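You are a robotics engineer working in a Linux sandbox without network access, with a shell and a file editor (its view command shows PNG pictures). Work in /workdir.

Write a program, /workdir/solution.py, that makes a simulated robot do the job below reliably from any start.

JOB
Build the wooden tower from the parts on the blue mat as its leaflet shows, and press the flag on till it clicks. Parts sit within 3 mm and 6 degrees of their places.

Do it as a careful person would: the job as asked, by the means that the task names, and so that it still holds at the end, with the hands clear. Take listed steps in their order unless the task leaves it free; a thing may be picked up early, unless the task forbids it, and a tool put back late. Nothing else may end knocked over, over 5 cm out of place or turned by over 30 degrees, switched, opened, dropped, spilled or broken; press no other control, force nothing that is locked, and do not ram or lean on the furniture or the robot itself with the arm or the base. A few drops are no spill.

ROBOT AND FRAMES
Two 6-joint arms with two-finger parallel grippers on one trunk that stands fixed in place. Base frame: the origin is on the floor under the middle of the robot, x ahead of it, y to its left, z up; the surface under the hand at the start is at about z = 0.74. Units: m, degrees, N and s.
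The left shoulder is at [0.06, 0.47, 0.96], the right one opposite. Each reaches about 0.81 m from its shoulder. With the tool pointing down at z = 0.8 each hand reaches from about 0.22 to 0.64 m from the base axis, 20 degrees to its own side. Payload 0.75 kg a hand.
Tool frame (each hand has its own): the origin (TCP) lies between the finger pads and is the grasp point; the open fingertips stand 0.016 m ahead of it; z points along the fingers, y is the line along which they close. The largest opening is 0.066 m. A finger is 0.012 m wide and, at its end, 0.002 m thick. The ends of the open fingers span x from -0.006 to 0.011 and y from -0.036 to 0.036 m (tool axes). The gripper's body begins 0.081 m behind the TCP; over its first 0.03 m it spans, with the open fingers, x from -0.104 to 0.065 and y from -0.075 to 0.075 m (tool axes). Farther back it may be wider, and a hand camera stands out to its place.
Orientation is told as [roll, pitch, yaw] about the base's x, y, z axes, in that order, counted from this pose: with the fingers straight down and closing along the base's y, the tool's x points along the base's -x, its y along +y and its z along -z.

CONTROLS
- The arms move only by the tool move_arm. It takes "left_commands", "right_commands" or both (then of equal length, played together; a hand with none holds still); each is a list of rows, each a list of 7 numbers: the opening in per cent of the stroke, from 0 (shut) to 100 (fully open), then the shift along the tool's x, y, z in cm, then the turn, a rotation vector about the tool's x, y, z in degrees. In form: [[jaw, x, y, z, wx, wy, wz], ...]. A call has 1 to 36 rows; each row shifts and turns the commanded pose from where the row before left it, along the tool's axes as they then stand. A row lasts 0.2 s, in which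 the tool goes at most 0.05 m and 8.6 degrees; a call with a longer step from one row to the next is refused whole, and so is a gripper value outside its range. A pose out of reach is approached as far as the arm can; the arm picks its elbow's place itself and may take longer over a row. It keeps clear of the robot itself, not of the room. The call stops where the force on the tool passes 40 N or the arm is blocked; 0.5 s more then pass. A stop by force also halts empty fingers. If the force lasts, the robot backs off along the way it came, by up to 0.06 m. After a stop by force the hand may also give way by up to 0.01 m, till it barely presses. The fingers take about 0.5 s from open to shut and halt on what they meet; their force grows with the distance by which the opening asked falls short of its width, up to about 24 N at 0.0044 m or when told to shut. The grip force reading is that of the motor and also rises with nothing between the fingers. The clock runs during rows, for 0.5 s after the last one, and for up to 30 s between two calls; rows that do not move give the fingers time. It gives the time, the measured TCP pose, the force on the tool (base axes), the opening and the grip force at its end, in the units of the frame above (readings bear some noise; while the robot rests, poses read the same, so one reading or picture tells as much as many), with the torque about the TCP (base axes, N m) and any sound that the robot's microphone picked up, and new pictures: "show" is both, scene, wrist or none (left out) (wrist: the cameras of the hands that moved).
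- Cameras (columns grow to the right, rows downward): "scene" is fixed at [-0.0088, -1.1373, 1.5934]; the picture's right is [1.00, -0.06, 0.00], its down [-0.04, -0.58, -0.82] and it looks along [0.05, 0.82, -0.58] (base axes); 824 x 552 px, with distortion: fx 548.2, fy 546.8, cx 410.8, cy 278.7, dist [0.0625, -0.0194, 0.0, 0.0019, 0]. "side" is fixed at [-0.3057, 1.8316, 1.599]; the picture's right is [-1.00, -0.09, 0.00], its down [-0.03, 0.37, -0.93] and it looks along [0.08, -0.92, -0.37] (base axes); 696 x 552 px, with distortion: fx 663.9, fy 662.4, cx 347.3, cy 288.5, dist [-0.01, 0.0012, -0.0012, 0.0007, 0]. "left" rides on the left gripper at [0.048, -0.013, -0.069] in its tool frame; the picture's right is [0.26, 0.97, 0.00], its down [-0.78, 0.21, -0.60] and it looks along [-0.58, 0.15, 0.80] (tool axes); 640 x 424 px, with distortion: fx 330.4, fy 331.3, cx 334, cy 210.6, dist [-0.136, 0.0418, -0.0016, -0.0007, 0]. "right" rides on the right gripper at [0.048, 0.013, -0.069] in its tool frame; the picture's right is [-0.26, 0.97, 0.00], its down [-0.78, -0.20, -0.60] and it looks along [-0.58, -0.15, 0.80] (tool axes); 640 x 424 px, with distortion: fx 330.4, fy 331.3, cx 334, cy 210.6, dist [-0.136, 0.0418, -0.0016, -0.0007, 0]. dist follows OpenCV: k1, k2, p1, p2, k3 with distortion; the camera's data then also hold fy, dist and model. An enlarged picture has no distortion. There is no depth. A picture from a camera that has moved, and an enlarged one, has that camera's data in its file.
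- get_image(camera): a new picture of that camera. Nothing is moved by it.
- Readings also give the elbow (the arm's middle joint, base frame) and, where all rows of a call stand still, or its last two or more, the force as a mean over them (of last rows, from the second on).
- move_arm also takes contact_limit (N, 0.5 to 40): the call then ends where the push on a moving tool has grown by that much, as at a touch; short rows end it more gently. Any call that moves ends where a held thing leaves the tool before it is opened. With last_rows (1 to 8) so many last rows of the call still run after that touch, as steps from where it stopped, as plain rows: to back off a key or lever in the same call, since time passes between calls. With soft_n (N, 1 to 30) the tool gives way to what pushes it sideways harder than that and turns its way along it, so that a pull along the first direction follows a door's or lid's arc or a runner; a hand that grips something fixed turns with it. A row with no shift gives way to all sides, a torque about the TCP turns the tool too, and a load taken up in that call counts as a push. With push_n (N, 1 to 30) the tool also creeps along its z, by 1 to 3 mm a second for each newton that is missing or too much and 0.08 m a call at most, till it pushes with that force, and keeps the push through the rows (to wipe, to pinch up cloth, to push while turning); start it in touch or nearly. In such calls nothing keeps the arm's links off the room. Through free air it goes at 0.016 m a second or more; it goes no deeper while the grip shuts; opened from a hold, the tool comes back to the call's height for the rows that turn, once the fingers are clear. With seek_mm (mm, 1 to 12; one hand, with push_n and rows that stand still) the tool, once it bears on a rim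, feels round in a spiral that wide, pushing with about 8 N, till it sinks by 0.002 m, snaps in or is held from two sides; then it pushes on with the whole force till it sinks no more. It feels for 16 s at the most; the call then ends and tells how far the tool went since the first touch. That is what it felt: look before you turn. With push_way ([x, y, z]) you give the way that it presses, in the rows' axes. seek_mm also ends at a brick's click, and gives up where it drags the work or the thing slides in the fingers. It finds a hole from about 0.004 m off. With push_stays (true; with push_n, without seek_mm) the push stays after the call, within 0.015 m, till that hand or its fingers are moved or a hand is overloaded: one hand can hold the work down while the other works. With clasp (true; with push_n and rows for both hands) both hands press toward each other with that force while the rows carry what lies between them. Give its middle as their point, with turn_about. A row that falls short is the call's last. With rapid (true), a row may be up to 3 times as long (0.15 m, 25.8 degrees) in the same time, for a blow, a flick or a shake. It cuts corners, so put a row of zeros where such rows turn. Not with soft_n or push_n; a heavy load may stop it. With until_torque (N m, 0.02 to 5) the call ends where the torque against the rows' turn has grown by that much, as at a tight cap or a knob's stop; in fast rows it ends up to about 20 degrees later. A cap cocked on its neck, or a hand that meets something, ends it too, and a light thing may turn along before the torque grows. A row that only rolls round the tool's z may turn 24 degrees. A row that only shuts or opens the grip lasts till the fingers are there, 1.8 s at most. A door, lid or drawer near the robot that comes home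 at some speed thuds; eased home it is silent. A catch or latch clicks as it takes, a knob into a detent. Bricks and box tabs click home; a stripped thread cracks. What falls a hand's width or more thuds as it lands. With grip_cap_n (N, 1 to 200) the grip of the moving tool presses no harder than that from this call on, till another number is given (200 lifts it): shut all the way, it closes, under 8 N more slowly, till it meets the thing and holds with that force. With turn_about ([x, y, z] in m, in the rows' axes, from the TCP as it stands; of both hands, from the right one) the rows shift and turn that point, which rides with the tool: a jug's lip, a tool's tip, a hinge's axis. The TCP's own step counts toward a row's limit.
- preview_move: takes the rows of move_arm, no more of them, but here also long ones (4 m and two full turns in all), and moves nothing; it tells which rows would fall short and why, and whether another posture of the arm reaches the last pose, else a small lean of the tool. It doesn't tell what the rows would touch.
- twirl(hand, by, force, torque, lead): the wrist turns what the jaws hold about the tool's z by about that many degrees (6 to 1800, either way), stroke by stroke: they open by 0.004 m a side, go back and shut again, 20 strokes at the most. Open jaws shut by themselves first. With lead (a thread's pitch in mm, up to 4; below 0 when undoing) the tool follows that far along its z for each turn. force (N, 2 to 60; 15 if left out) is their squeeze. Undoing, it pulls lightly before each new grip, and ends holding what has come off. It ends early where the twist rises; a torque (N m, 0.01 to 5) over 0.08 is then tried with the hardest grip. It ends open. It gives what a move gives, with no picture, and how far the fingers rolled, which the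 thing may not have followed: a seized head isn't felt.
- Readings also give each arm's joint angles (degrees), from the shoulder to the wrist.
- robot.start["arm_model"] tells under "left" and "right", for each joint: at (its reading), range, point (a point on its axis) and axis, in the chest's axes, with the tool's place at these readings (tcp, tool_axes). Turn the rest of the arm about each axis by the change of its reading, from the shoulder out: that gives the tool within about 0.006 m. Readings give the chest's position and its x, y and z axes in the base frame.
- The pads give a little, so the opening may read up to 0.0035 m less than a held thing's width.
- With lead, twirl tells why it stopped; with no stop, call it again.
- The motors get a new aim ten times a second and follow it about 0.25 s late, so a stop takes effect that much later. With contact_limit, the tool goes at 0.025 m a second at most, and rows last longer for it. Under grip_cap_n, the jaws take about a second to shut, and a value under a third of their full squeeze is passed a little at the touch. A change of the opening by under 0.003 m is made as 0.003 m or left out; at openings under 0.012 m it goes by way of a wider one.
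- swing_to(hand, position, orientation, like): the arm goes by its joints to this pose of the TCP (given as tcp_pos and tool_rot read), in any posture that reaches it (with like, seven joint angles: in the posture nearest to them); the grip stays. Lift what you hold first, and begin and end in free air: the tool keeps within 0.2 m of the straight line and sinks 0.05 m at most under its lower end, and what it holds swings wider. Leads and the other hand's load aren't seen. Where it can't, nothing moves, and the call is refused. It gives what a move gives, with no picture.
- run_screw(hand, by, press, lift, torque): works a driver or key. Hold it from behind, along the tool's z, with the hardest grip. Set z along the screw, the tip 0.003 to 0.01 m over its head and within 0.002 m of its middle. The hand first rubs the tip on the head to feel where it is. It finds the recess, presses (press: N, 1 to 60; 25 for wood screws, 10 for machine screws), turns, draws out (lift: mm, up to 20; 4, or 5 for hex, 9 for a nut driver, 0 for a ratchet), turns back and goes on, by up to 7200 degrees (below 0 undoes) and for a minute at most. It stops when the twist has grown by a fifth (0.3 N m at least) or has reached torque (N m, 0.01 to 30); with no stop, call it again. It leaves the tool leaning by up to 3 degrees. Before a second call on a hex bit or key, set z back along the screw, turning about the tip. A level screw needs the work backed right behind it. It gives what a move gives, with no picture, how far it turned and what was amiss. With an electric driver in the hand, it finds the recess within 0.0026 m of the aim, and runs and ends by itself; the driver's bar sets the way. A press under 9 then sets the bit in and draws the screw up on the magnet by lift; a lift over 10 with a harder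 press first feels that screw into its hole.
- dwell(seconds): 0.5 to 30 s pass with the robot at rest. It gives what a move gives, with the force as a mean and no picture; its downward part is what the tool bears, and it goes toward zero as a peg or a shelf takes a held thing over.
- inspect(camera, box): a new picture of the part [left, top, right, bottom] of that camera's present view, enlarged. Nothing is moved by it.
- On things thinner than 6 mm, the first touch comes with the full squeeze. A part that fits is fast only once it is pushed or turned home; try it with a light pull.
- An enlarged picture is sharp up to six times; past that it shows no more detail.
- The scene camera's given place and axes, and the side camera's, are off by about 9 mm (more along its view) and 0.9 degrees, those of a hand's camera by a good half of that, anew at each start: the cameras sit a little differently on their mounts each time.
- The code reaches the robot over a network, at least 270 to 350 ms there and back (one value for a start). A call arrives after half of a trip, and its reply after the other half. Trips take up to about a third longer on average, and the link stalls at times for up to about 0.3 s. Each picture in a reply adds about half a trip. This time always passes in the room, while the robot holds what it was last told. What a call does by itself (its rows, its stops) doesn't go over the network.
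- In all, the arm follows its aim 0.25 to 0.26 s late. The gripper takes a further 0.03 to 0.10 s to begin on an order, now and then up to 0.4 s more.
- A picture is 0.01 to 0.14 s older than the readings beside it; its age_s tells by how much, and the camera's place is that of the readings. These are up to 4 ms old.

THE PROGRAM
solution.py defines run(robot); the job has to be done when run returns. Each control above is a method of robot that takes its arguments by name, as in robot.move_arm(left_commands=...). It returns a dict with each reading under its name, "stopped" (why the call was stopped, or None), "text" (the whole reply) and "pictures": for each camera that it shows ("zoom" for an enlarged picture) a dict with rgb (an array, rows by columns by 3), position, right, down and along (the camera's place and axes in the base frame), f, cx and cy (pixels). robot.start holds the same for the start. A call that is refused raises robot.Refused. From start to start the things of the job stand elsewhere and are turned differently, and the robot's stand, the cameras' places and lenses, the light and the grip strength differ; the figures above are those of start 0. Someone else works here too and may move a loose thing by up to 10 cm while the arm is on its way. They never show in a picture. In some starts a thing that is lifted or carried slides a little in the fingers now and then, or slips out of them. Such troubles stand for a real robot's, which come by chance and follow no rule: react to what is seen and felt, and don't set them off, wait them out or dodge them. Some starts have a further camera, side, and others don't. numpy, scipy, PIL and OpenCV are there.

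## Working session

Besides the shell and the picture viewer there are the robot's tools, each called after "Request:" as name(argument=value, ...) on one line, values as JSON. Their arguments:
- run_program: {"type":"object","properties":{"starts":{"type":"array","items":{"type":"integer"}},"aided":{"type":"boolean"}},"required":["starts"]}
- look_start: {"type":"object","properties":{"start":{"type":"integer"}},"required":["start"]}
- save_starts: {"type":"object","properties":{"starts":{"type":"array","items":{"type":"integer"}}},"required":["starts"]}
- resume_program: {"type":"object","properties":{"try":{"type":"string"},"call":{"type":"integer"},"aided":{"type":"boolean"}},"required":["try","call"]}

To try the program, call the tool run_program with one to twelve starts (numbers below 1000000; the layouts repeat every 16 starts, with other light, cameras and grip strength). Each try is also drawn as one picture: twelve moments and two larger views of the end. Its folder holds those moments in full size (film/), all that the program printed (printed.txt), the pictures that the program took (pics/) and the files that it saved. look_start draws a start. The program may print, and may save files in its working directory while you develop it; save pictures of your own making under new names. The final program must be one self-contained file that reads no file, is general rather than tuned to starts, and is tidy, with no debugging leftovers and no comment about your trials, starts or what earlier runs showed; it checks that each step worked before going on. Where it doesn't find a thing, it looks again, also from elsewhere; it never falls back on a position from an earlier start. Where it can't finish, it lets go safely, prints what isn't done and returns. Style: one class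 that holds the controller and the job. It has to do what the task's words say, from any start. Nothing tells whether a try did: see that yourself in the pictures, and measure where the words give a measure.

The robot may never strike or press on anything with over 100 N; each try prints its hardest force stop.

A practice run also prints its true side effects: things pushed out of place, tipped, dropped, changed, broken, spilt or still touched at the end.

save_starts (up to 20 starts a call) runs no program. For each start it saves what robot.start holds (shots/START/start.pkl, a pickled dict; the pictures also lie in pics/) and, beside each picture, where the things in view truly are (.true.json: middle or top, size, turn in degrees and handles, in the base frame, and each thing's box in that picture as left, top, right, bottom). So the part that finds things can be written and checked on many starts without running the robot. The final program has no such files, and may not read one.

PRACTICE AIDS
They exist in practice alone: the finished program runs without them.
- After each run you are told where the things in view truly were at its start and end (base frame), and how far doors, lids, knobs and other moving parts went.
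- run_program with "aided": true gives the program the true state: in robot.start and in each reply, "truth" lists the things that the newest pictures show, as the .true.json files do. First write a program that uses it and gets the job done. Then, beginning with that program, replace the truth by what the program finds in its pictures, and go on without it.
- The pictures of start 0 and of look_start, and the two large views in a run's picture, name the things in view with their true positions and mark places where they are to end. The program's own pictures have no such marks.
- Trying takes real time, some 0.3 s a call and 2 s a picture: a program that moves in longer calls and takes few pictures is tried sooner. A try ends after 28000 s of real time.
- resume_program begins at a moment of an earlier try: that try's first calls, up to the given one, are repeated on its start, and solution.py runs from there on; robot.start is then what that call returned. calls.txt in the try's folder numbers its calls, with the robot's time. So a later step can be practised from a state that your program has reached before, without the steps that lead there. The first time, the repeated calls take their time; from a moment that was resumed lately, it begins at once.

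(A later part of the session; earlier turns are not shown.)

```bash
cd /workdir/runs/002_start0; ls . pics film; cat calls.txt; head -120 printed.txt
```

```text
.:
calls.txt
film
film.png
pics
printed.txt
solution.py

film:
00_0s.png
01_0s.png
02_5s.png
03_5s.png
04_5s.png
05_11s.png
06_11s.png
07_17s.png
08_17s.png
09_17s.png
10_18s.png
11_18s.png

pics:
000_left.json
000_left.png
000_right.json
000_right.png
000_scene.json
000_scene.png
000_side.json
000_side.png
001_zoom.json
001_zoom.png
002_zoom.json
002_zoom.png
004_right.json
004_right.png
005_zoom.json
005_zoom.png
006_zoom.json
006_zoom.png
007_zoom.json
007_zoom.png
008_zoom.json
008_zoom.png
010_zoom.json
010_zoom.png
012_right.json
012_right.png
015_right.json
015_right.png
1 0.3 s inspect
2 0.8 s inspect
3 2.8 s swing_to
4 3.1 s get_image
5 3.7 s inspect
6 4.3 s inspect
7 4.9 s inspect
8 5.5 s inspect
9 6.1 s inspect
10 8.0 s swing_to
11 8.5 s get_image
12 11.0 s swing_to
13 11.4 s get_image
14 12.6 s move_arm
15 13.7 s move_arm
16 14.7 s move_arm
17 15.8 s move_arm
18 16.9 s move_arm
19 18.0 s move_arm
time: 0.0
left_tcp_pos: [0.3976, 0.2331, 1.0124]
left_tool_rot: [0.8, 1.0, -0.2]
left_wrist_force: [-0.5, 0.4, 0.2]
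left_ft_torque: [-0.02, -0.04, 0.05]
left_width: 0.0661
left_grip_force: 0.1
left_joint angles: [35.1, 11.6, 0.0, 84.1, 0.0, 85.6, 34.9]
left_elbow: [0.1571, 0.402, 1.242]
right_tcp_pos: [0.3351, -0.1096, 1.0117]
right_tool_rot: [-0.9, 0.8, 0.2]
right_wrist_force: [-0.1, 0.4, -0.3]
right_ft_torque: [-0.01, 0.06, 0.01]
right_width: 0.0661
right_grip_force: 0.1
right_joint angles: [52.6, 19.9, 0.0, 72.1, 0.1, 89.3, 52.3]
right_elbow: [0.1559, -0.3448, 1.2219]
chest position: [0.0001, -0.0001, 0.9601]
chest axes: [[1.0, 0.0, 0.0], [0.0, 1.0, 0.0], [0.0, 0.0, 1.0]]
2.64 times; it has an f, cx and cy of its own
time: 2.8
left_tcp_pos: [0.3975, 0.2334, 1.0124]
left_tool_rot: [0.9, 1.1, -0.2]
left_wrist_force: [-0.8, 1.1, -0.4]
left_ft_torque: [-0.09, 0.0, -0.03]
left_width: 0.0661
left_grip_force: 0.0
left_joint angles: [35.1, 11.6, 0.0, 84.1, -0.1, 85.7, 34.9]
left_elbow: [0.1571, 0.402, 1.242]
right_tcp_pos: [0.4973, -0.1191, 0.9734]
right_tool_rot: [-0.8, -34.1, 0.5]
right_wrist_force: [1.7, 1.6, 2.5]
right_ft_torque: [-0.07, 0.12, 0.03]
right_width: 0.0661
right_grip_force: 0.0
right_joint angles: [47.3, 26.4, 0.0, 75.9, -29.7, 57.3, 58.8]
right_elbow: [0.187, -0.333, 1.2021]
chest position: [0.0001, -0.0001, 0.9601]
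chest axes: [[1.0, 0.0, 0.0], [0.0, 1.0, 0.0], [0.0, 0.0, 1.0]]
taken
time: 8.0
left_tcp_pos: [0.3975, 0.2334, 1.0124]
left_tool_rot: [0.9, 1.1, -0.2]
left_wrist_force: [-0.4, 0.9, 0.7]
left_ft_torque: [-0.08, -0.02, -0.08]
left_width: 0.0661
left_grip_force: 0.0
left_joint angles: [35.1, 11.6, 0.0, 84.1, -0.1, 85.8, 34.9]
left_elbow: [0.1571, 0.402, 1.242]
right_tcp_pos: [0.496, -0.1219, 0.8899]
right_tool_rot: [-1.0, 0.8, 0.0]
right_wrist_force: [-14.0, -11.6, -2.0]
right_ft_torque: [-0.05, -0.1, -0.12]
right_width: 0.0661
right_grip_force: 0.0
right_joint angles: [38.7, 48.1, 0.0, 46.9, -0.2, 86.2, 38.7]
right_elbow: [0.2651, -0.305, 1.116]
chest position: [0.0001, -0.0001, 0.9601]
chest axes: [[1.0, 0.0, 0.0], [0.0, 1.0, 0.0], [0.0, 0.0, 1.0]]
time: 11.0
left_tcp_pos: [0.3975, 0.2333, 1.0124]
left_tool_rot: [0.9, 1.1, -0.2]
left_wrist_force: [-1.3, 1.1, -0.3]
left_ft_torque: [-0.02, 0.0, -0.03]
left_width: 0.0661
left_grip_force: 0.0
left_joint angles: [35.1, 11.6, 0.0, 84.1, -0.1, 85.8, 34.9]
left_elbow: [0.1571, 0.402, 1.242]
right_tcp_pos: [0.3595, -0.2037, 0.8685]
right_tool_rot: [-1.2, 1.3, -0.1]
right_wrist_force: [7.5, 6.3, -2.2]
right_ft_torque: [-0.04, 0.04, 0.09]
right_width: 0.0661
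right_grip_force: 0.1
right_joint angles: [41.6, 18.5, 0.0, 103.1, 0.0, 60.2, 41.7]
right_elbow: [0.1731, -0.369, 1.226]
chest position: [0.0001, -0.0001, 0.9601]
chest axes: [[1.0, 0.0, 0.0], [0.0, 1.0, 0.0], [0.0, 0.0, 1.0]]
time: 12.6
left_tcp_pos: [0.3975, 0.2333, 1.0124]
left_tool_rot: [1.0, 1.1, -0.2]
left_wrist_force: [-0.4, 0.7, -0.7]
left_mean force: [-0.75, 0.76, -0.4]
left_ft_torque: [-0.03, 0.0, -0.03]
left_width: 0.0661
left_grip_force: 0.0
left_joint angles: [35.1, 11.6, 0.0, 84.1, -0.1, 85.8, 34.9]
left_elbow: [0.1571, 0.402, 1.242]
right_tcp_pos: [0.3591, -0.2039, 0.8686]
right_tool_rot: [-1.2, 1.3, -0.1]
right_wrist_force: [8.3, 5.0, -3.0]
right_mean force: [7.76, 5.79, -2.47]
right_ft_torque: [-0.04, 0.1, 0.12]
right_width: 0.0661
right_grip_force: 0.1
right_joint angles: [41.6, 18.4, 0.0, 103.2, 0.0, 60.2, 41.7]
right_elbow: [0.1731, -0.369, 1.226]
right joints allow a turn about the tool's z of: [130.0, -210.0]
chest position: [0.0001, -0.0001, 0.9601]
chest axes: [[1.0, 0.0, 0.0], [0.0, 1.0, 0.0], [0.0, 0.0, 1.0]]
time: 13.7
left_tcp_pos: [0.3975, 0.2333, 1.0124]
left_tool_rot: [1.0, 1.1, -0.2]
left_wrist_force: [-1.1, 0.8, 0.8]
left_mean force: [-1.1, 0.8, -0.25]
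left_ft_torque: [-0.07, -0.02, -0.03]
left_width: 0.0661
left_grip_force: 0.2
left_joint angles: [35.1, 11.6, 0.0, 84.1, -0.1, 85.8, 34.9]
left_elbow: [0.1571, 0.402, 1.242]
right_tcp_pos: [0.359, -0.2039, 0.8687]
right_tool_rot: [-1.2, 1.3, -0.1]
right_wrist_force: [7.8, 5.9, -2.8]
right_mean force: [7.44, 5.51, -2.21]
right_ft_torque: [-0.1, 0.05, 0.11]
right_width: 0.0661
right_grip_force: 0.1
right_joint angles: [41.7, 18.4, 0.0, 103.3, 0.0, 60.2, 41.7]
right_elbow: [0.1731, -0.369, 1.226]
right joints allow a turn about the tool's z of: [130.0, -210.0]
```

View /workdir/runs/002_start0/film.png

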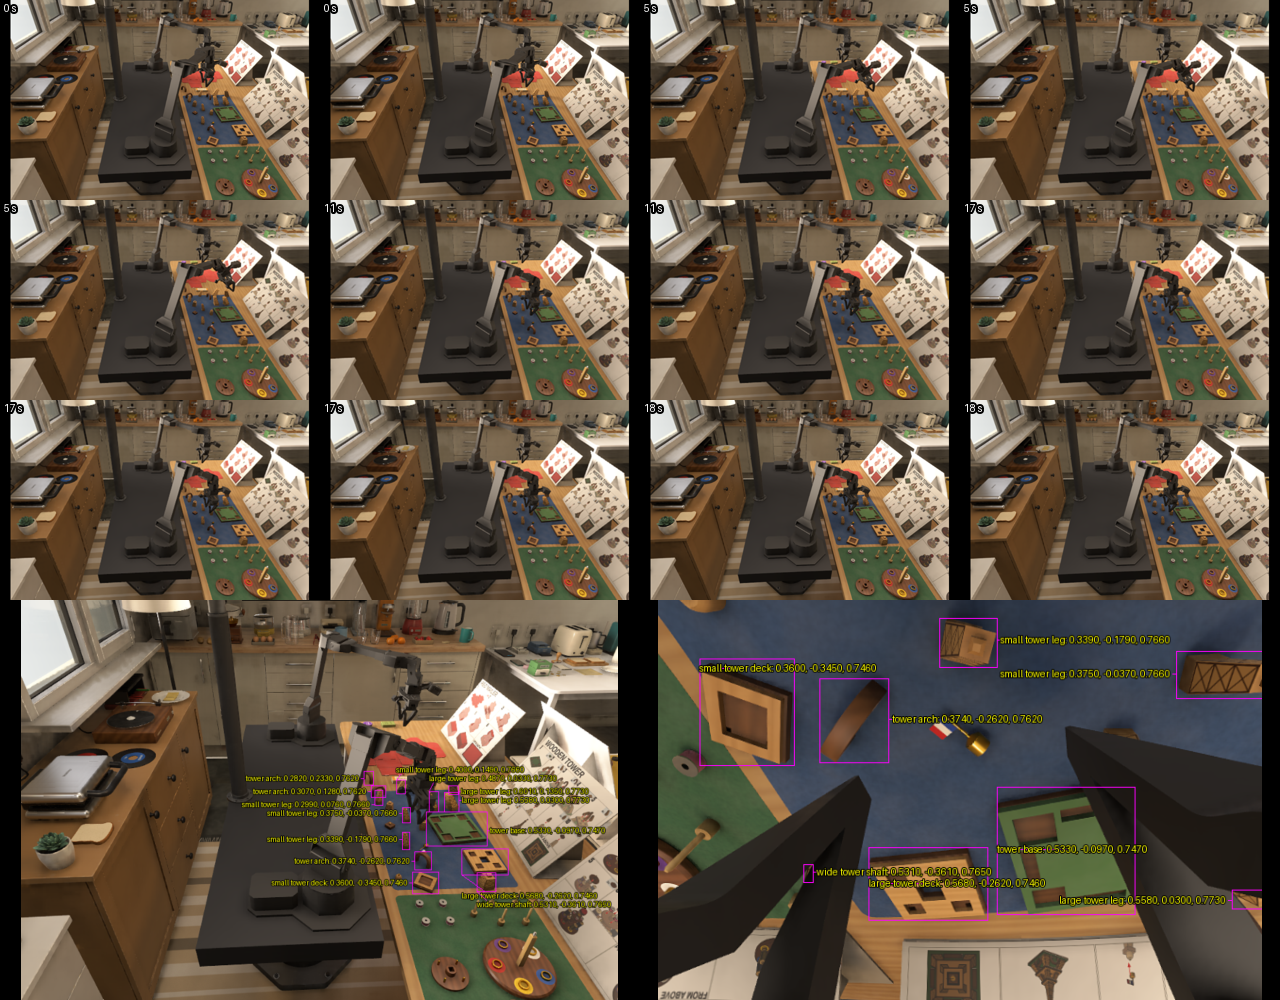

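```bash
cd /workdir/runs/002_start0/pics; cat 005_zoom.json; python3 - <<'E'
from PIL import Image
import glob
fs=['004_right','001_zoom','002_zoom','005_zoom','006_zoom','007_zoom','008_zoom','010_zoom']
ims=[Image.open(f+'.png') for f in fs]
print([i.size for i in ims])
W=Image.new('RGB',(640*3,440*3))
for k,i in enumerate(ims): W.paste(i.rotate(180) if k not in(1,2) else i,((k%3)*640,(k//3)*440))
W.save('/workdir/pics/m.png')
E
```

```text
{"position": [0.4188, -0.1061, 1.0032], "right": [0.2108, 0.9686, 0.1316], "down": [0.3061, -0.1932, 0.9322], "along": [0.9284, -0.1562, -0.3373], "f": 816.2, "cx": 656.6, "cy": 572.2, "age_s": 0.107}[(640, 424), (824, 549), (824, 549), (640, 422), (640, 422), (640, 422), (640, 422), (640, 422)]
```

View /workdir/pics/m.png

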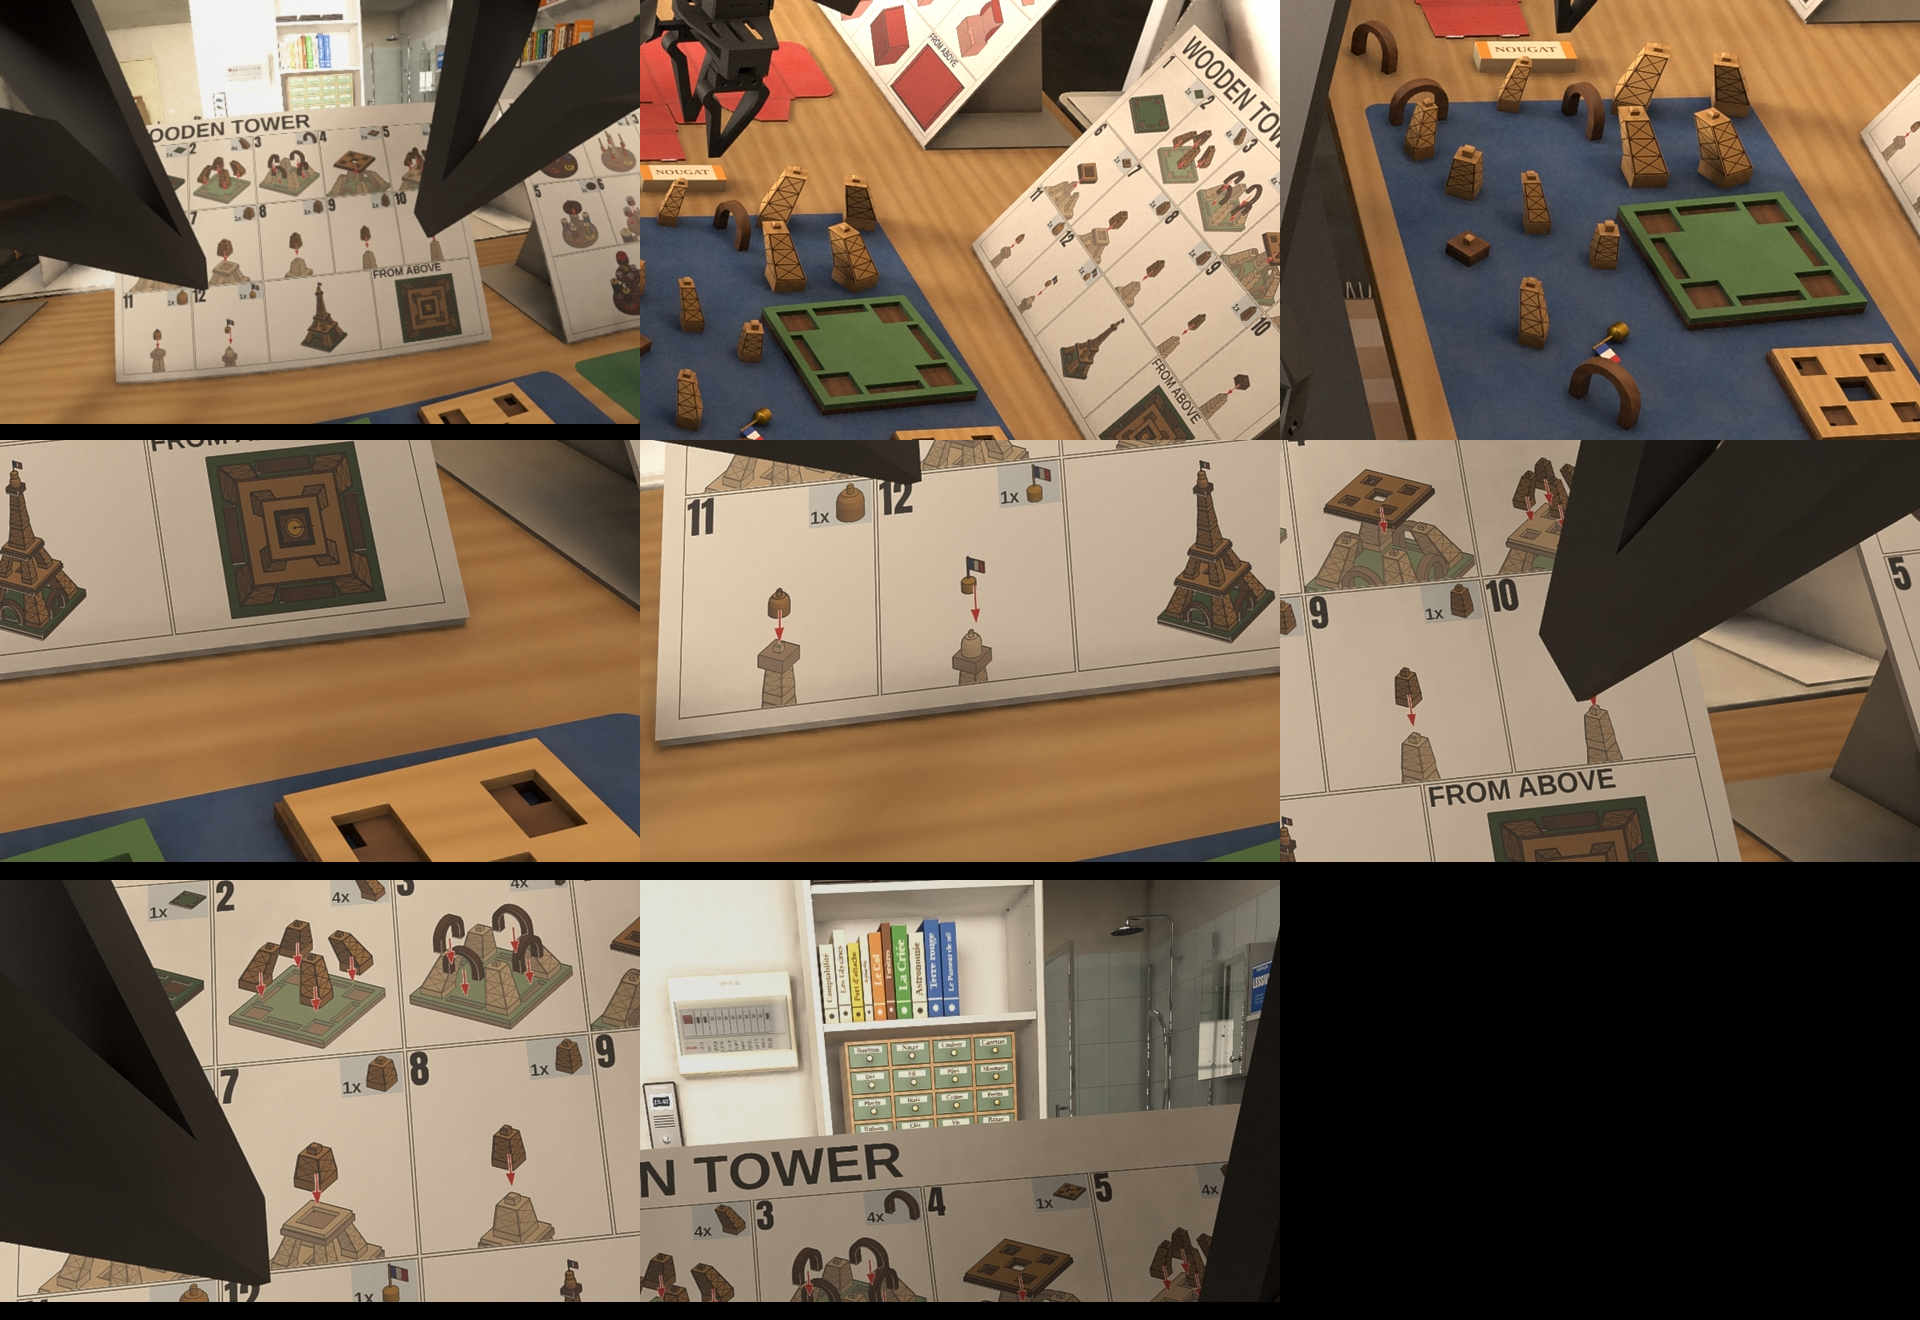

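```bash
cd /workdir; cat > solution.py <<'E'
import numpy as np, pickle
from scipy.spatial.transform import Rotation as Rot
D=np.diag([-1.,1,-1])
def Rof(rpy): return Rot.from_euler('xyz',rpy,degrees=True).as_matrix()@D
def proj(c,p):
    d=np.array(p)-c['position']; x=d@c['right']/(d@c['along']); y=d@c['down']/(d@c['along'])
    k1,k2,p1,p2,k3=c['dist']; r=x*x+y*y; s=1+k1*r+k2*r*r
    return c['cx']+c['f']*(x*s+2*p1*x*y+p2*(r+2*x*x)), c['cy']+c['fy']*(y*s+p1*(r+2*y*y)+2*p2*x*y)
def run(robot):
    log=[]
    sc=robot.start['pictures']['scene']
    robot.swing_to(hand='right',position=[0.35,-0.45,1.0],orientation=[0,0,0])
    robot.swing_to(hand='left',position=[0.35,0.45,1.0],orientation=[0,0,0])
    for p in [(0.533,-0.097,0.747),(0.53,0.06,0.77),(0.35,0.1,0.76),(0.36,-0.06,0.76),(0.38,-0.22,0.76),(0.33,-0.33,0.75),(0.55,-0.3,0.76)]:
        u,v=proj(sc,p); r=robot.inspect(camera='scene',box=[int(u-68),int(v-46),int(u+69),int(v+46)]); log.append(r)
    for hand,p,yaw in [('right',(0.533,-0.097,0.89),0),('right',(0.568,-0.262,0.85),0),('right',(0.531,-0.361,0.86),0),('right',(0.36,-0.345,0.85),0),('right',(0.374,-0.262,0.86),0),('right',(0.41,-0.2,0.85),0),('right',(0.339,-0.179,0.86),0),('right',(0.30,-0.30,0.85),0),('right',(0.42,-0.08,0.86),0),('right',(0.33,-0.07,0.86),0),('right',(0.487,0.033,0.87),0)]:
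        h=p[2]-0.76
        robot.swing_to(hand=hand,position=[p[0]-0.25*h,p[1]-0.02,p[2]],orientation=[0,0,yaw])
        r=robot.get_image(camera=hand); log.append(r)
        u,v=proj(r['pictures'][hand],(p[0],p[1],0.76))
        u=min(max(u,110),530); v=min(max(v,75),349)
        r=robot.inspect(camera=hand,box=[int(u-106),int(v-70),int(u+107),int(v+71)]); log.append(r)
    print(log[-1].keys()); print(log[-2].keys()); print(log[-1].get('truth'))
    pickle.dump(log,open('log.pkl','wb'))
E
```

```text
(no output)
```

Request:
run_program(starts=[0], aided=true)

```text
start 0: the program crashed; ended at 37 s after 40 calls; force stops 0; side effects: none; picture: runs/003_start0/film.png
truly, at the start (base frame, m): tower base middle [0.533, -0.097, 0.747], turned -84.0 degrees; large tower leg middle [0.558, 0.03, 0.773], turned -66.0 degrees; large tower leg middle [0.601, 0.135, 0.773], turned -17.0 degrees; large tower leg middle [0.487, 0.033, 0.773], turned -90.0 degrees; large tower leg middle [0.518, 0.142, 0.773], turned 158.0 degrees; tower arch middle [0.374, -0.262, 0.762], turned 128.0 degrees; tower arch middle [0.307, 0.128, 0.762], turned -170.0 degrees; tower arch middle [0.458, 0.114, 0.762], turned -74.0 degrees; tower arch middle [0.282, 0.233, 0.762], turned 124.0 degrees; large tower deck middle [0.568, -0.262, 0.746], turned -88.0 degrees; small tower leg middle [0.299, 0.076, 0.766], turned -161.0 degrees; small tower leg middle [0.339, -0.179, 0.766], turned -114.0 degrees; small tower leg middle [0.4, 0.149, 0.766], turned 164.0 degrees; small tower leg middle [0.375, -0.037, 0.766], turned -93.0 degrees; small tower deck middle [0.36, -0.345, 0.746], turned 147.0 degrees; wide tower shaft middle [0.531, -0.361, 0.765], turned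 96.0 degrees
truly, at the end (base frame, m): tower base middle [0.533, -0.097, 0.747], turned -84.0 degrees; large tower leg middle [0.558, 0.03, 0.773], turned -66.0 degrees; large tower leg middle [0.601, 0.135, 0.773], turned -17.0 degrees; large tower leg middle [0.487, 0.033, 0.773], turned -90.0 degrees; large tower leg middle [0.518, 0.142, 0.773], turned 158.0 degrees; tower arch middle [0.374, -0.262, 0.762], turned 128.0 degrees; tower arch middle [0.307, 0.128, 0.762], turned -170.0 degrees; tower arch middle [0.458, 0.114, 0.762], turned -74.0 degrees; tower arch middle [0.282, 0.233, 0.762], turned 124.0 degrees; large tower deck middle [0.568, -0.262, 0.746], turned -88.0 degrees; small tower leg middle [0.299, 0.076, 0.766], turned -161.0 degrees; small tower leg middle [0.339, -0.179, 0.766], turned -114.0 degrees; small tower leg middle [0.4, 0.149, 0.766], turned 164.0 degrees; small tower leg middle [0.375, -0.037, 0.766], turned -93.0 degrees; small tower deck middle [0.36, -0.345, 0.746], turned 147.0 degrees; wide tower shaft middle [0.531, -0.361, 0.765], turned 96.0 degrees
Traceback (most recent call last):
  File "solution.py", line 18, in run
    robot.swing_to(hand=hand,position=[p[0]-0.25*h,p[1]-0.02,p[2]],orientation=[0,0,yaw])
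    ~~~~~~~~~~~~~~^^^^^^^^^^^^^^^^^^^^^^^^^^^^^^^^^^^^^^^^^^^^^^^^^^^^^^^^^^^^^^^^^^^^^^^
Refused: it found no way there; nothing moved
```

```bash
cd /workdir; mkdir -p dev; cat > dev/mont.py <<'E'
import sys
from PIL import Image, ImageDraw
def mont(files,cols=3,w=640,out='/workdir/pics/m.png',rot=False):
    ims=[Image.open(f).convert('RGB') if isinstance(f,str) else Image.fromarray(f) for f in files]
    ims=[i.resize((w,round(i.size[1]*w/i.size[0])),Image.LANCZOS) for i in ims]
    h=max(i.size[1] for i in ims)
    W=Image.new('RGB',(w*cols,h*((len(ims)+cols-1)//cols)))
    for k,i in enumerate(ims):
        if rot: i=i.rotate(180)
        if isinstance(files[k],str): ImageDraw.Draw(i).text((3,3),files[k].split('/')[-1],fill=(255,255,0))
        W.paste(i,((k%cols)*w,(k//cols)*h))
    W.save(out)
if __name__=='__main__':
    mont(sys.argv[3:],int(sys.argv[1]),int(sys.argv[2]))
E
ls runs/003_start0/pics/*.png | xargs -n1 basename | tr '\n' ' '; python3 dev/mont.py 2 824 $(ls runs/003_start0/pics/*zoom.png | head -7 | sed -n '1p;2p;3p;4p;5p;7p')
```

```text
000_left.png 000_right.png 000_scene.png 000_side.png 003_zoom.png 004_zoom.png 005_zoom.png 007_zoom.png 008_zoom.png 009_zoom.png 010_zoom.png 012_right.png 014_zoom.png 016_right.png 017_zoom.png 019_right.png 021_zoom.png 023_right.png 024_zoom.png 027_right.png 028_zoom.png 030_right.png 031_zoom.png 034_right.png 035_zoom.png 037_right.png 038_zoom.png 041_right.png 042_zoom.png 044_right.png 045_zoom.png 
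```

View /workdir/pics/m.png

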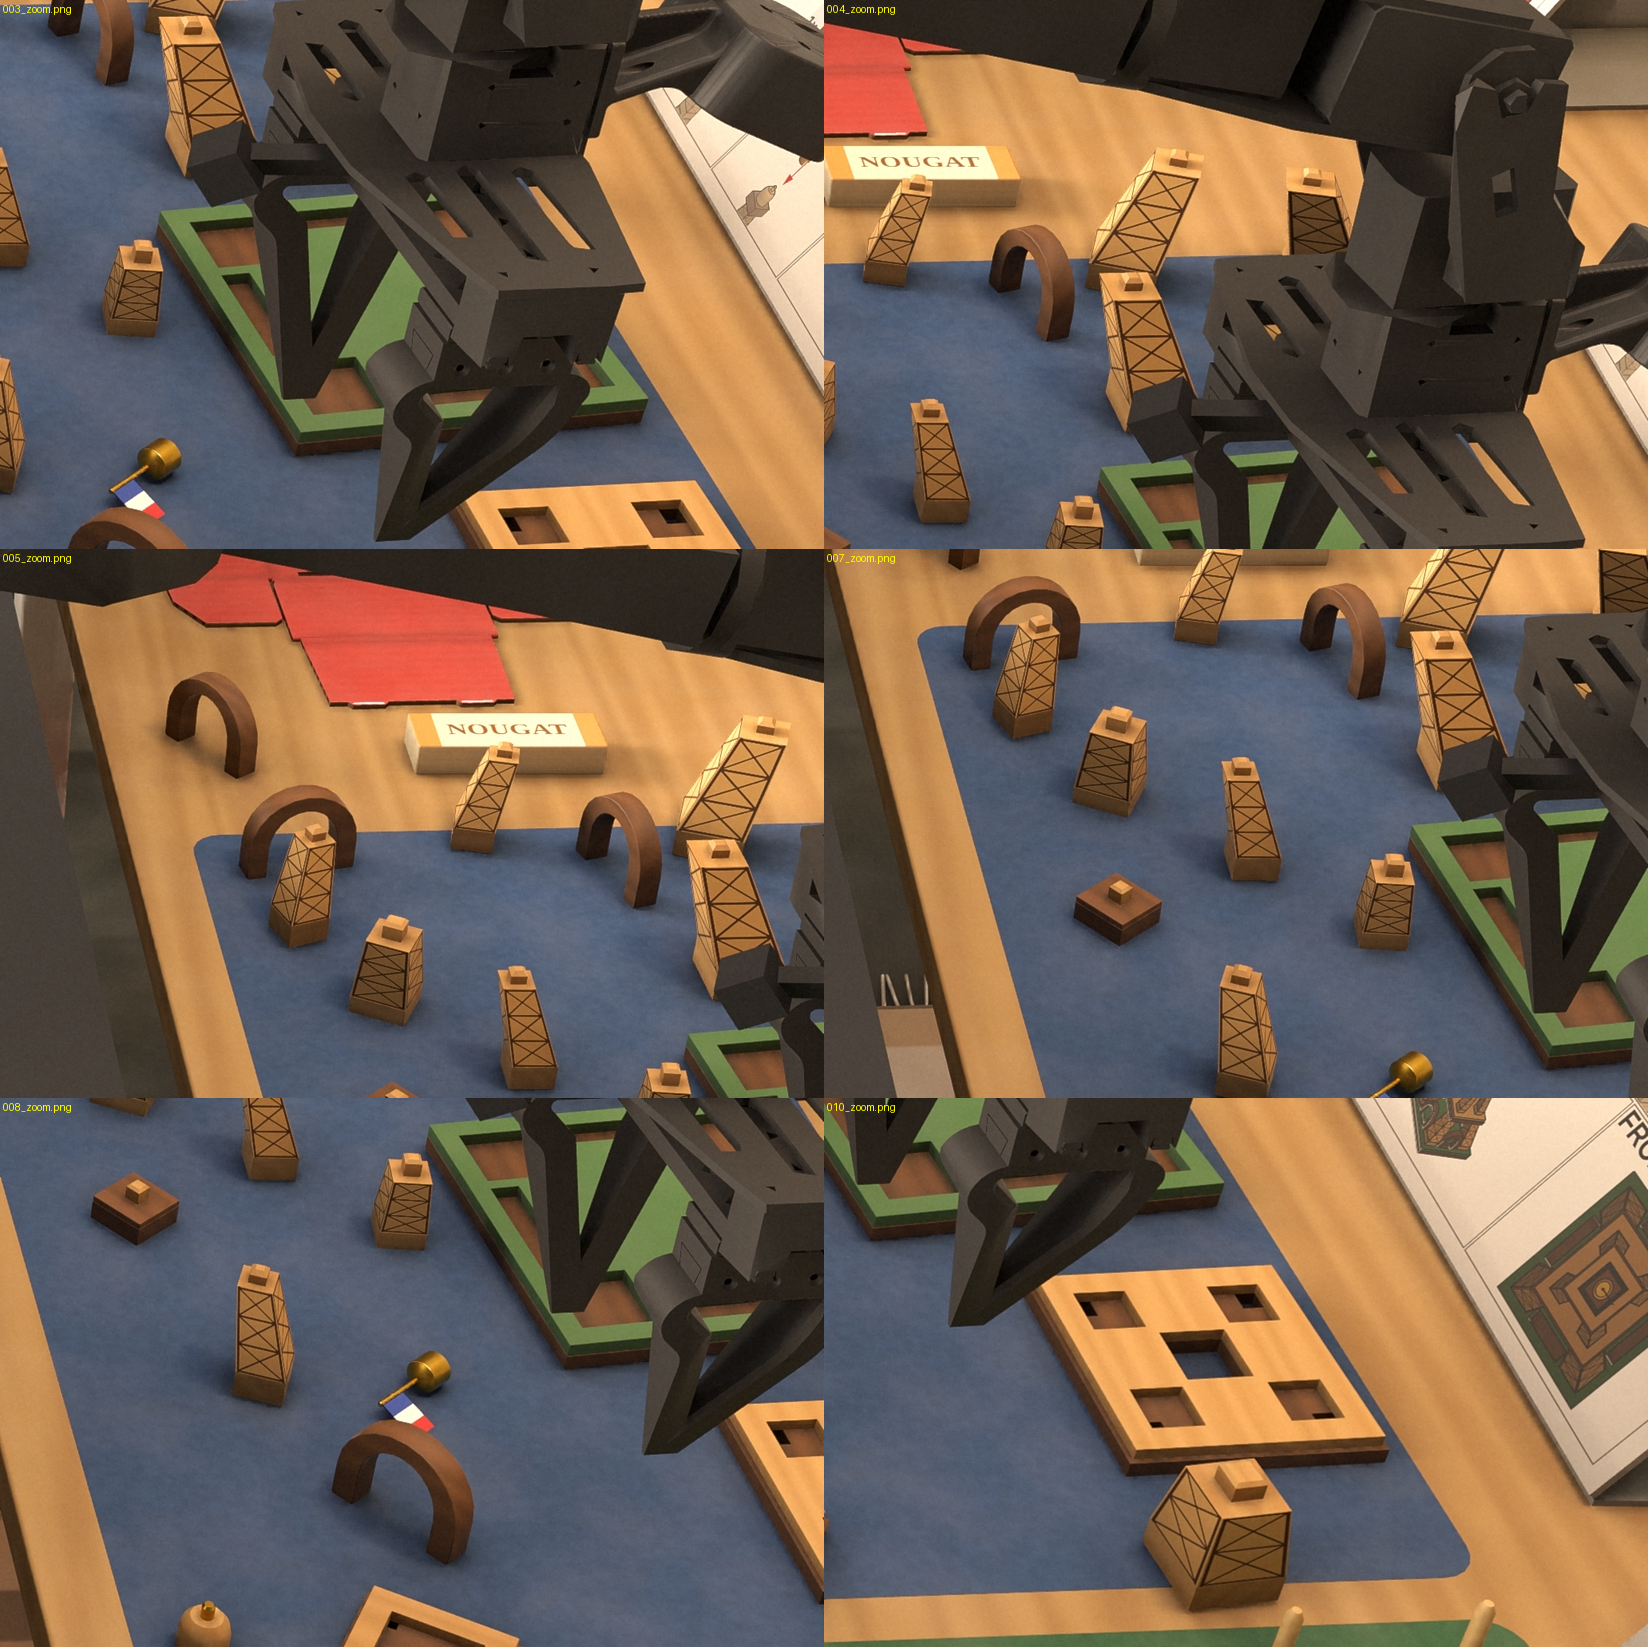

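```bash
cd /workdir; P=runs/003_start0/pics; python3 dev/mont.py 3 600 $P/012_right.png $P/014_zoom.png $P/017_zoom.png $P/021_zoom.png $P/024_zoom.png $P/028_zoom.png $P/031_zoom.png $P/035_zoom.png $P/038_zoom.png $P/042_zoom.png $P/045_zoom.png $P/034_right.png
```

```text
(no output)
```

View /workdir/pics/m.png

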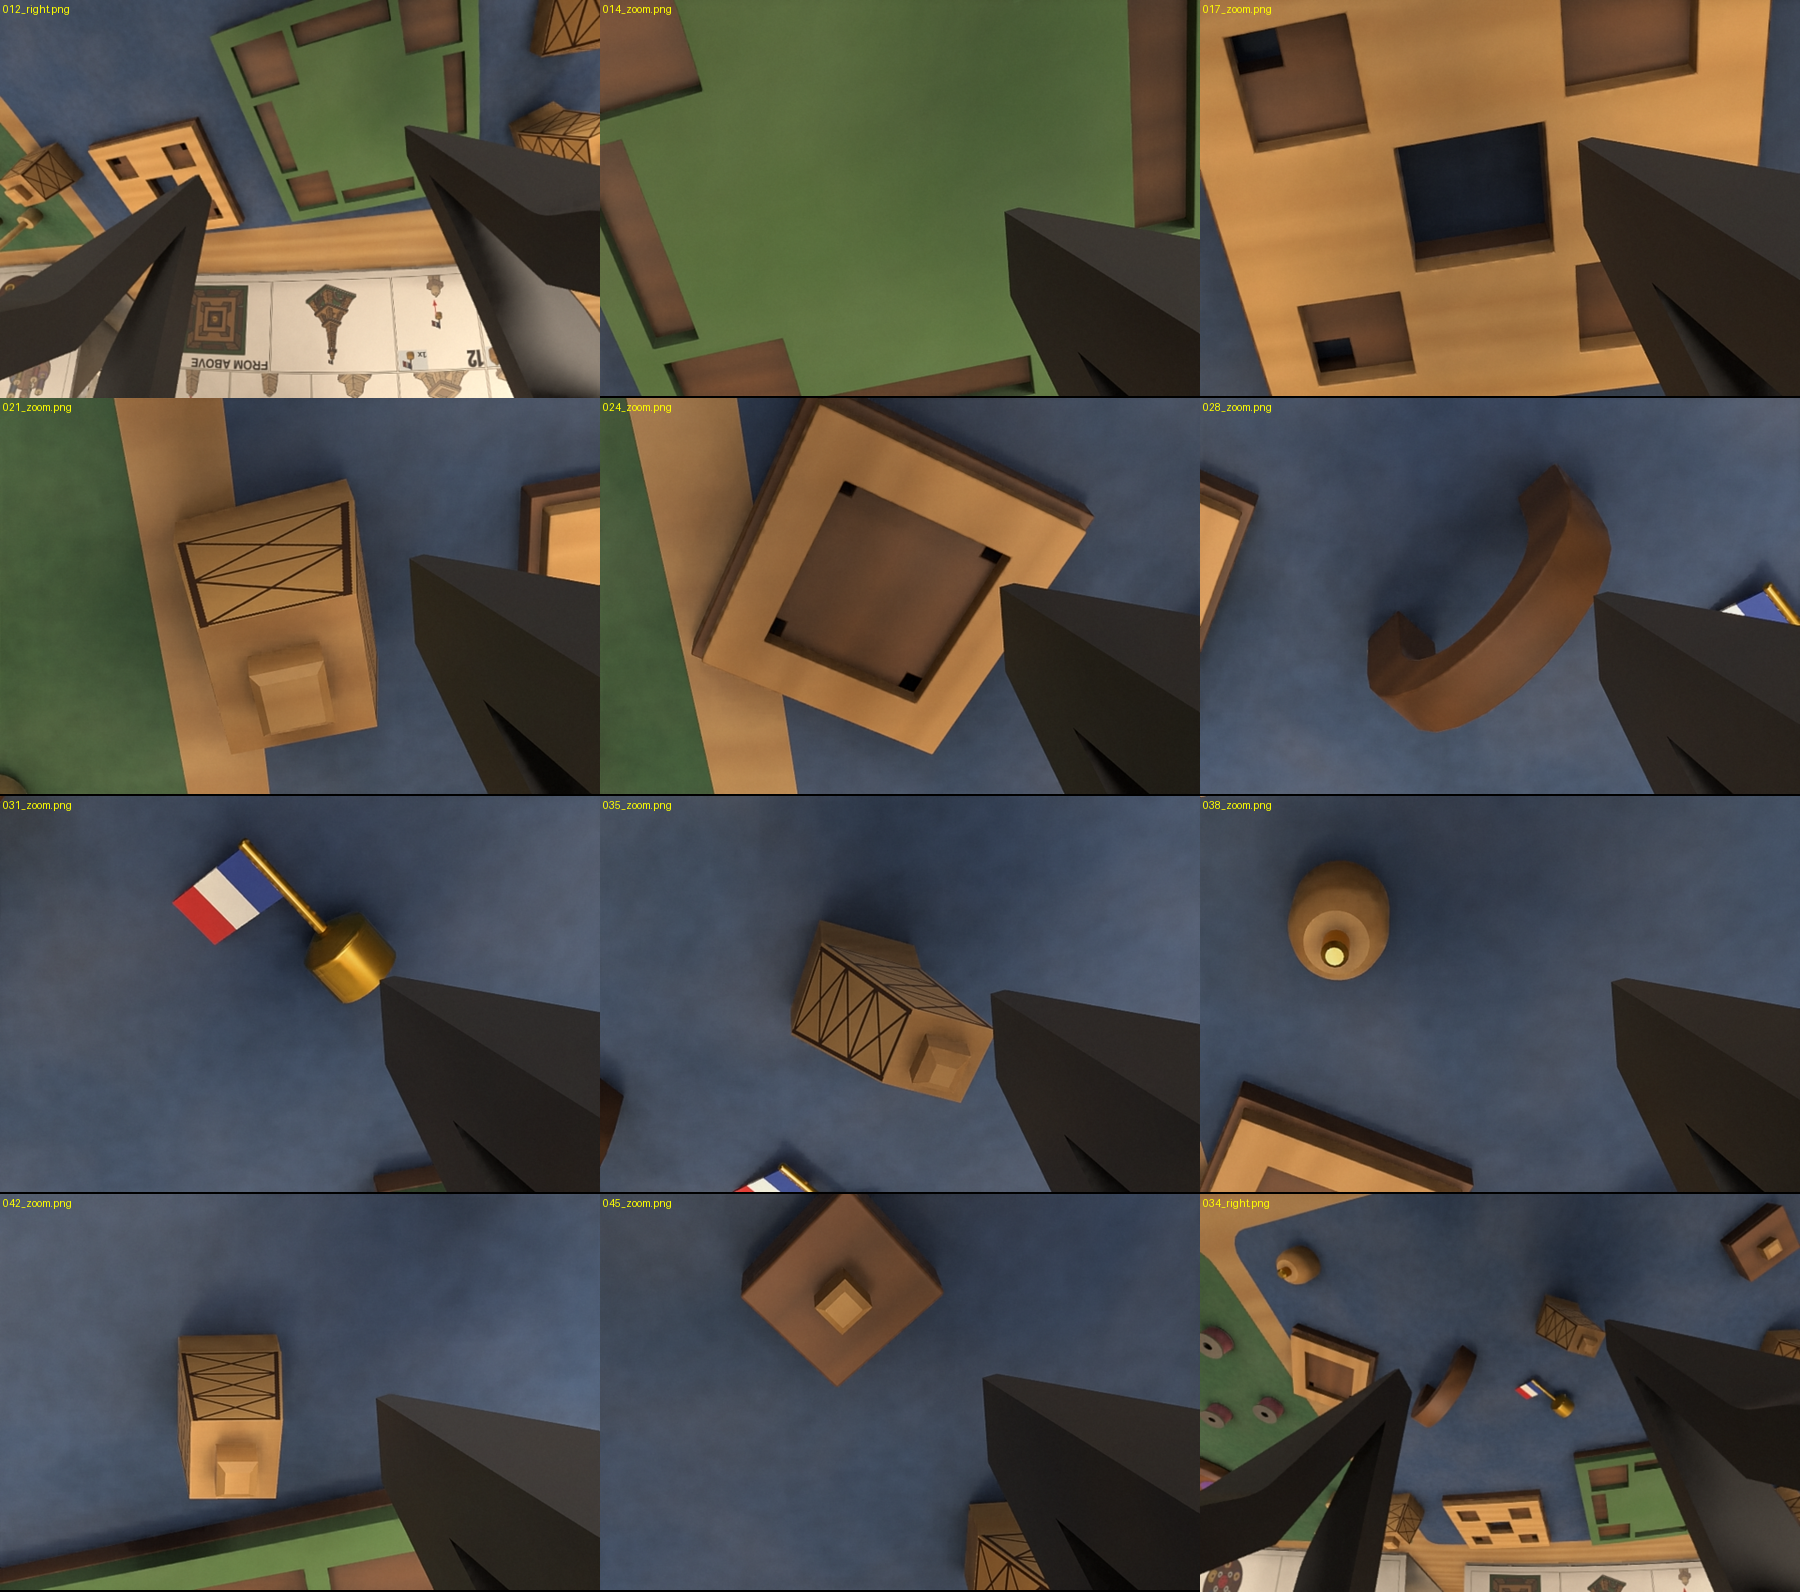

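```bash
cd /workdir; python3 - <<'E'
import json,glob,pickle,numpy as np,cv2
for s in range(16):
    T=json.load(open(f'shots/{s}/pics/000_scene.true.json'))['things']
    seen={}
    for f in glob.glob(f'shots/{s}/pics/*.true.json'):
        for t in json.load(open(f))['things']: seen[(t['name'],tuple(t['centre']))]=t
    st=pickle.load(open(f'shots/{s}/start.pkl','rb'))
    b=[t for t in seen.values() if t['name']=='tower base'][0]
    d=lambda c:(np.hypot(c[0]-.06,c[1]-.47),np.hypot(c[0]-.06,c[1]+.47))
    far=sorted([(round(min(d(t['centre'])),2),t['name'].replace('tower ','')) for t in seen.values() if t is not b])[-3:]
    P=np.array([t['centre'] for t in seen.values()])
    print(s,b['centre'],b['yaw'],'%.2f %.2f'%d(b['centre']),far,P.min(0)[:2],P.max(0)[:2],max(t['tilt'] for t in seen.values()),st['pictures']['scene']['position'].round(1),st['pictures']['scene']['f'],'side' in st['pictures'],st['chest position'],st['pictures']['left']['f'],st['pictures']['left']['rgb'].shape[:2])
print(set(t['name'] for s in range(16) for f in glob.glob(f'shots/{s}/pics/*.true.json') for t in json.load(open(f))['things']))
# top-down rectified scene pictures
def proj(c,P):
    d=P-c['position']; z=d@c['along']; x=d@c['right']/z; y=d@c['down']/z
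    k1,k2,p1,p2,k3=c['dist']; r=x*x+y*y; s=1+k1*r+k2*r*r
    return c['cx']+c['f']*(x*s+2*p1*x*y+p2*(r+2*x*x)), c['cy']+c['fy']*(y*s+p1*(r+2*y*y)+2*p2*x*y)
ims=[]
for s in range(16):
    c=pickle.load(open(f'shots/{s}/start.pkl','rb'))['pictures']['scene']
    X,Y=np.meshgrid(np.linspace(0.95,0.15,320),np.linspace(0.6,-0.6,480),indexing='ij')
    u,v=proj(c,np.stack([X,Y,0*X+.74],-1))
    ims.append(cv2.remap(c['rgb'],u.astype('f4'),v.astype('f4'),cv2.INTER_CUBIC))
import sys; sys.path.insert(0,'dev'); from mont import mont
mont(ims,4,480)
E
```

```text
0 [0.533, -0.097, 0.747] -84.0 0.74 0.60 [(np.float64(0.61), 'large leg'), (np.float64(0.64), 'large leg'), (np.float64(0.66), 'large leg')] [ 0.282 -0.361] [0.601 0.233] 0 [-0.  -1.1  1.6] 548.2 True [0.0001, -0.0001, 0.9601] 330.4 (424, 640)
1 [0.559, -0.019, 0.747] -164.0 0.70 0.67 [(np.float64(0.59), 'large deck'), (np.float64(0.61), 'arch'), (np.float64(0.66), 'large leg')] [ 0.278 -0.248] [0.653 0.314] 0 [-0.1  1.2  2.3] 678.4 True [-0.0, -0.0001, 0.9599] 330.4 (424, 640)
2 [0.501, 0.012, 0.747] -92.0 0.64 0.65 [(np.float64(0.57), 'large deck'), (np.float64(0.59), 'large leg'), (np.float64(0.61), 'large leg')] [ 0.269 -0.212] [0.59 0.35] 0 [ 1.  -0.1  2. ] 604.2 True [-0.0, -0.0, 0.9601] 330.4 (424, 640)
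3 [0.483, -0.171, 0.747] -92.0 0.77 0.52 [(np.float64(0.66), 'large leg'), (np.float64(0.67), 'large leg'), (np.float64(0.69), 'large leg')] [ 0.316 -0.381] [0.635 0.215] 0 [ 0.1 -1.2  1.6] 541.7 True [-0.0, 0.0001, 0.96] 330.4 (424, 640)
4 [0.55, 0.045, 0.747] -90.0 0.65 0.71 [(np.float64(0.66), 'large leg'), (np.float64(0.72), 'arch'), (np.float64(0.73), 'small leg')] [ 0.351 -0.168] [0.754 0.375] 0 [0.2 1.5 1.7] 603.0 True [-0.0001, -0.0001, 0.9601] 330.4 (424, 640)
5 [0.545, -0.047, 0.747] -94.0 0.71 0.64 [(np.float64(0.61), 'large leg'), (np.float64(0.65), 'large leg'), (np.float64(0.67), 'large leg')] [ 0.323 -0.341] [0.633 0.248] 0 [-0.1 -1.2  1.5] 562.3 True [-0.0002, -0.0001, 0.96] 330.4 (424, 640)
6 [0.55, -0.055, 0.747] -90.0 0.72 0.64 [(np.float64(0.59), 'large leg'), (np.float64(0.66), 'large leg'), (np.float64(0.73), 'large leg')] [ 0.316 -0.365] [0.713 0.291] 0 [ 0.1 -1.1  1.6] 566.0 True [-0.0, -0.0001, 0.9599] 330.4 (424, 640)
7 [0.597, 0.051, 0.747] 91.0 0.68 0.75 [(np.float64(0.63), 'large deck'), (np.float64(0.64), 'arch'), (np.float64(0.65), 'large leg')] [ 0.308 -0.173] [0.667 0.366] 0 [-0.2  1.1  1.6] 439.6 True [-0.0001, 0.0001, 0.96] 330.4 (424, 640)
8 [0.517, -0.092, 0.747] -94.0 0.72 0.59 [(np.float64(0.61), 'large leg'), (np.float64(0.63), 'large leg'), (np.float64(0.71), 'large leg')] [ 0.286 -0.368] [0.615 0.21 ] 0 [ 1.  -0.1  2.1] 606.7 True [-0.0, 0.0, 0.9601] 330.4 (424, 640)
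9 [0.536, 0.007, 0.747] 4.0 0.66 0.67 [(np.float64(0.57), 'large deck'), (np.float64(0.57), 'large leg'), (np.float64(0.66), 'large leg')] [ 0.294 -0.271] [0.626 0.303] 0 [-0.  -1.1  1.6] 573.3 True [0.0001, -0.0001, 0.9601] 330.4 (424, 640)
10 [0.55, -0.055, 0.747] -90.0 0.72 0.64 [(np.float64(0.6), 'large deck'), (np.float64(0.65), 'large leg'), (np.float64(0.66), 'large leg')] [ 0.306 -0.248] [0.632 0.207] 0 [ 0.1 -1.1  1.6] 578.2 True [-0.0003, -0.0001, 0.96] 330.4 (424, 640)
11 [0.546, -0.053, 0.747] 93.0 0.71 0.64 [(np.float64(0.6), 'arch'), (np.float64(0.64), 'large leg'), (np.float64(0.7), 'large leg')] [ 0.333 -0.312] [0.636 0.261] 0 [ 0.1 -0.8  1.9] 569.9 True [0.0001, -0.0, 0.96] 330.4 (424, 640)
12 [0.585, 0.086, 0.747] -90.0 0.65 0.76 [(np.float64(0.61), 'large deck'), (np.float64(0.61), 'large leg'), (np.float64(0.61), 'large leg')] [ 0.328 -0.217] [0.655 0.482] 0 [-0.6  1.3  1.9] 668.9 True [-0.0001, -0.0001, 0.9601] 330.4 (424, 640)
13 [0.564, -0.006, 0.747] -84.0 0.69 0.69 [(np.float64(0.58), 'large deck'), (np.float64(0.61), 'arch'), (np.float64(0.65), 'large leg')] [ 0.28  -0.231] [0.622 0.321] 0 [0.9 0.4 2.2] 580.9 True [0.0002, 0.0002, 0.96] 330.4 (424, 640)
14 [0.587, -0.015, 0.747] -87.0 0.72 0.70 [(np.float64(0.6), 'small leg'), (np.float64(0.62), 'large deck'), (np.float64(0.69), 'large leg')] [ 0.289 -0.234] [0.662 0.253] 0 [0.1 1.  1.8] 454.6 True [0.0002, 0.0, 0.96] 330.4 (424, 640)
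15 [0.549, -0.047, 0.747] -86.0 0.71 0.65 [(np.float64(0.66), 'large leg'), (np.float64(0.71), 'arch'), (np.float64(0.71), 'large leg')] [ 0.309 -0.238] [0.663 0.223] 0 [0.8 0.5 2.2] 663.0 True [0.0001, 0.0002, 0.9598] 330.4 (424, 640)
{'small tower leg', 'small tower deck', 'tower arch', 'large tower leg', 'tower base', 'wide tower shaft', 'large tower deck'}
```

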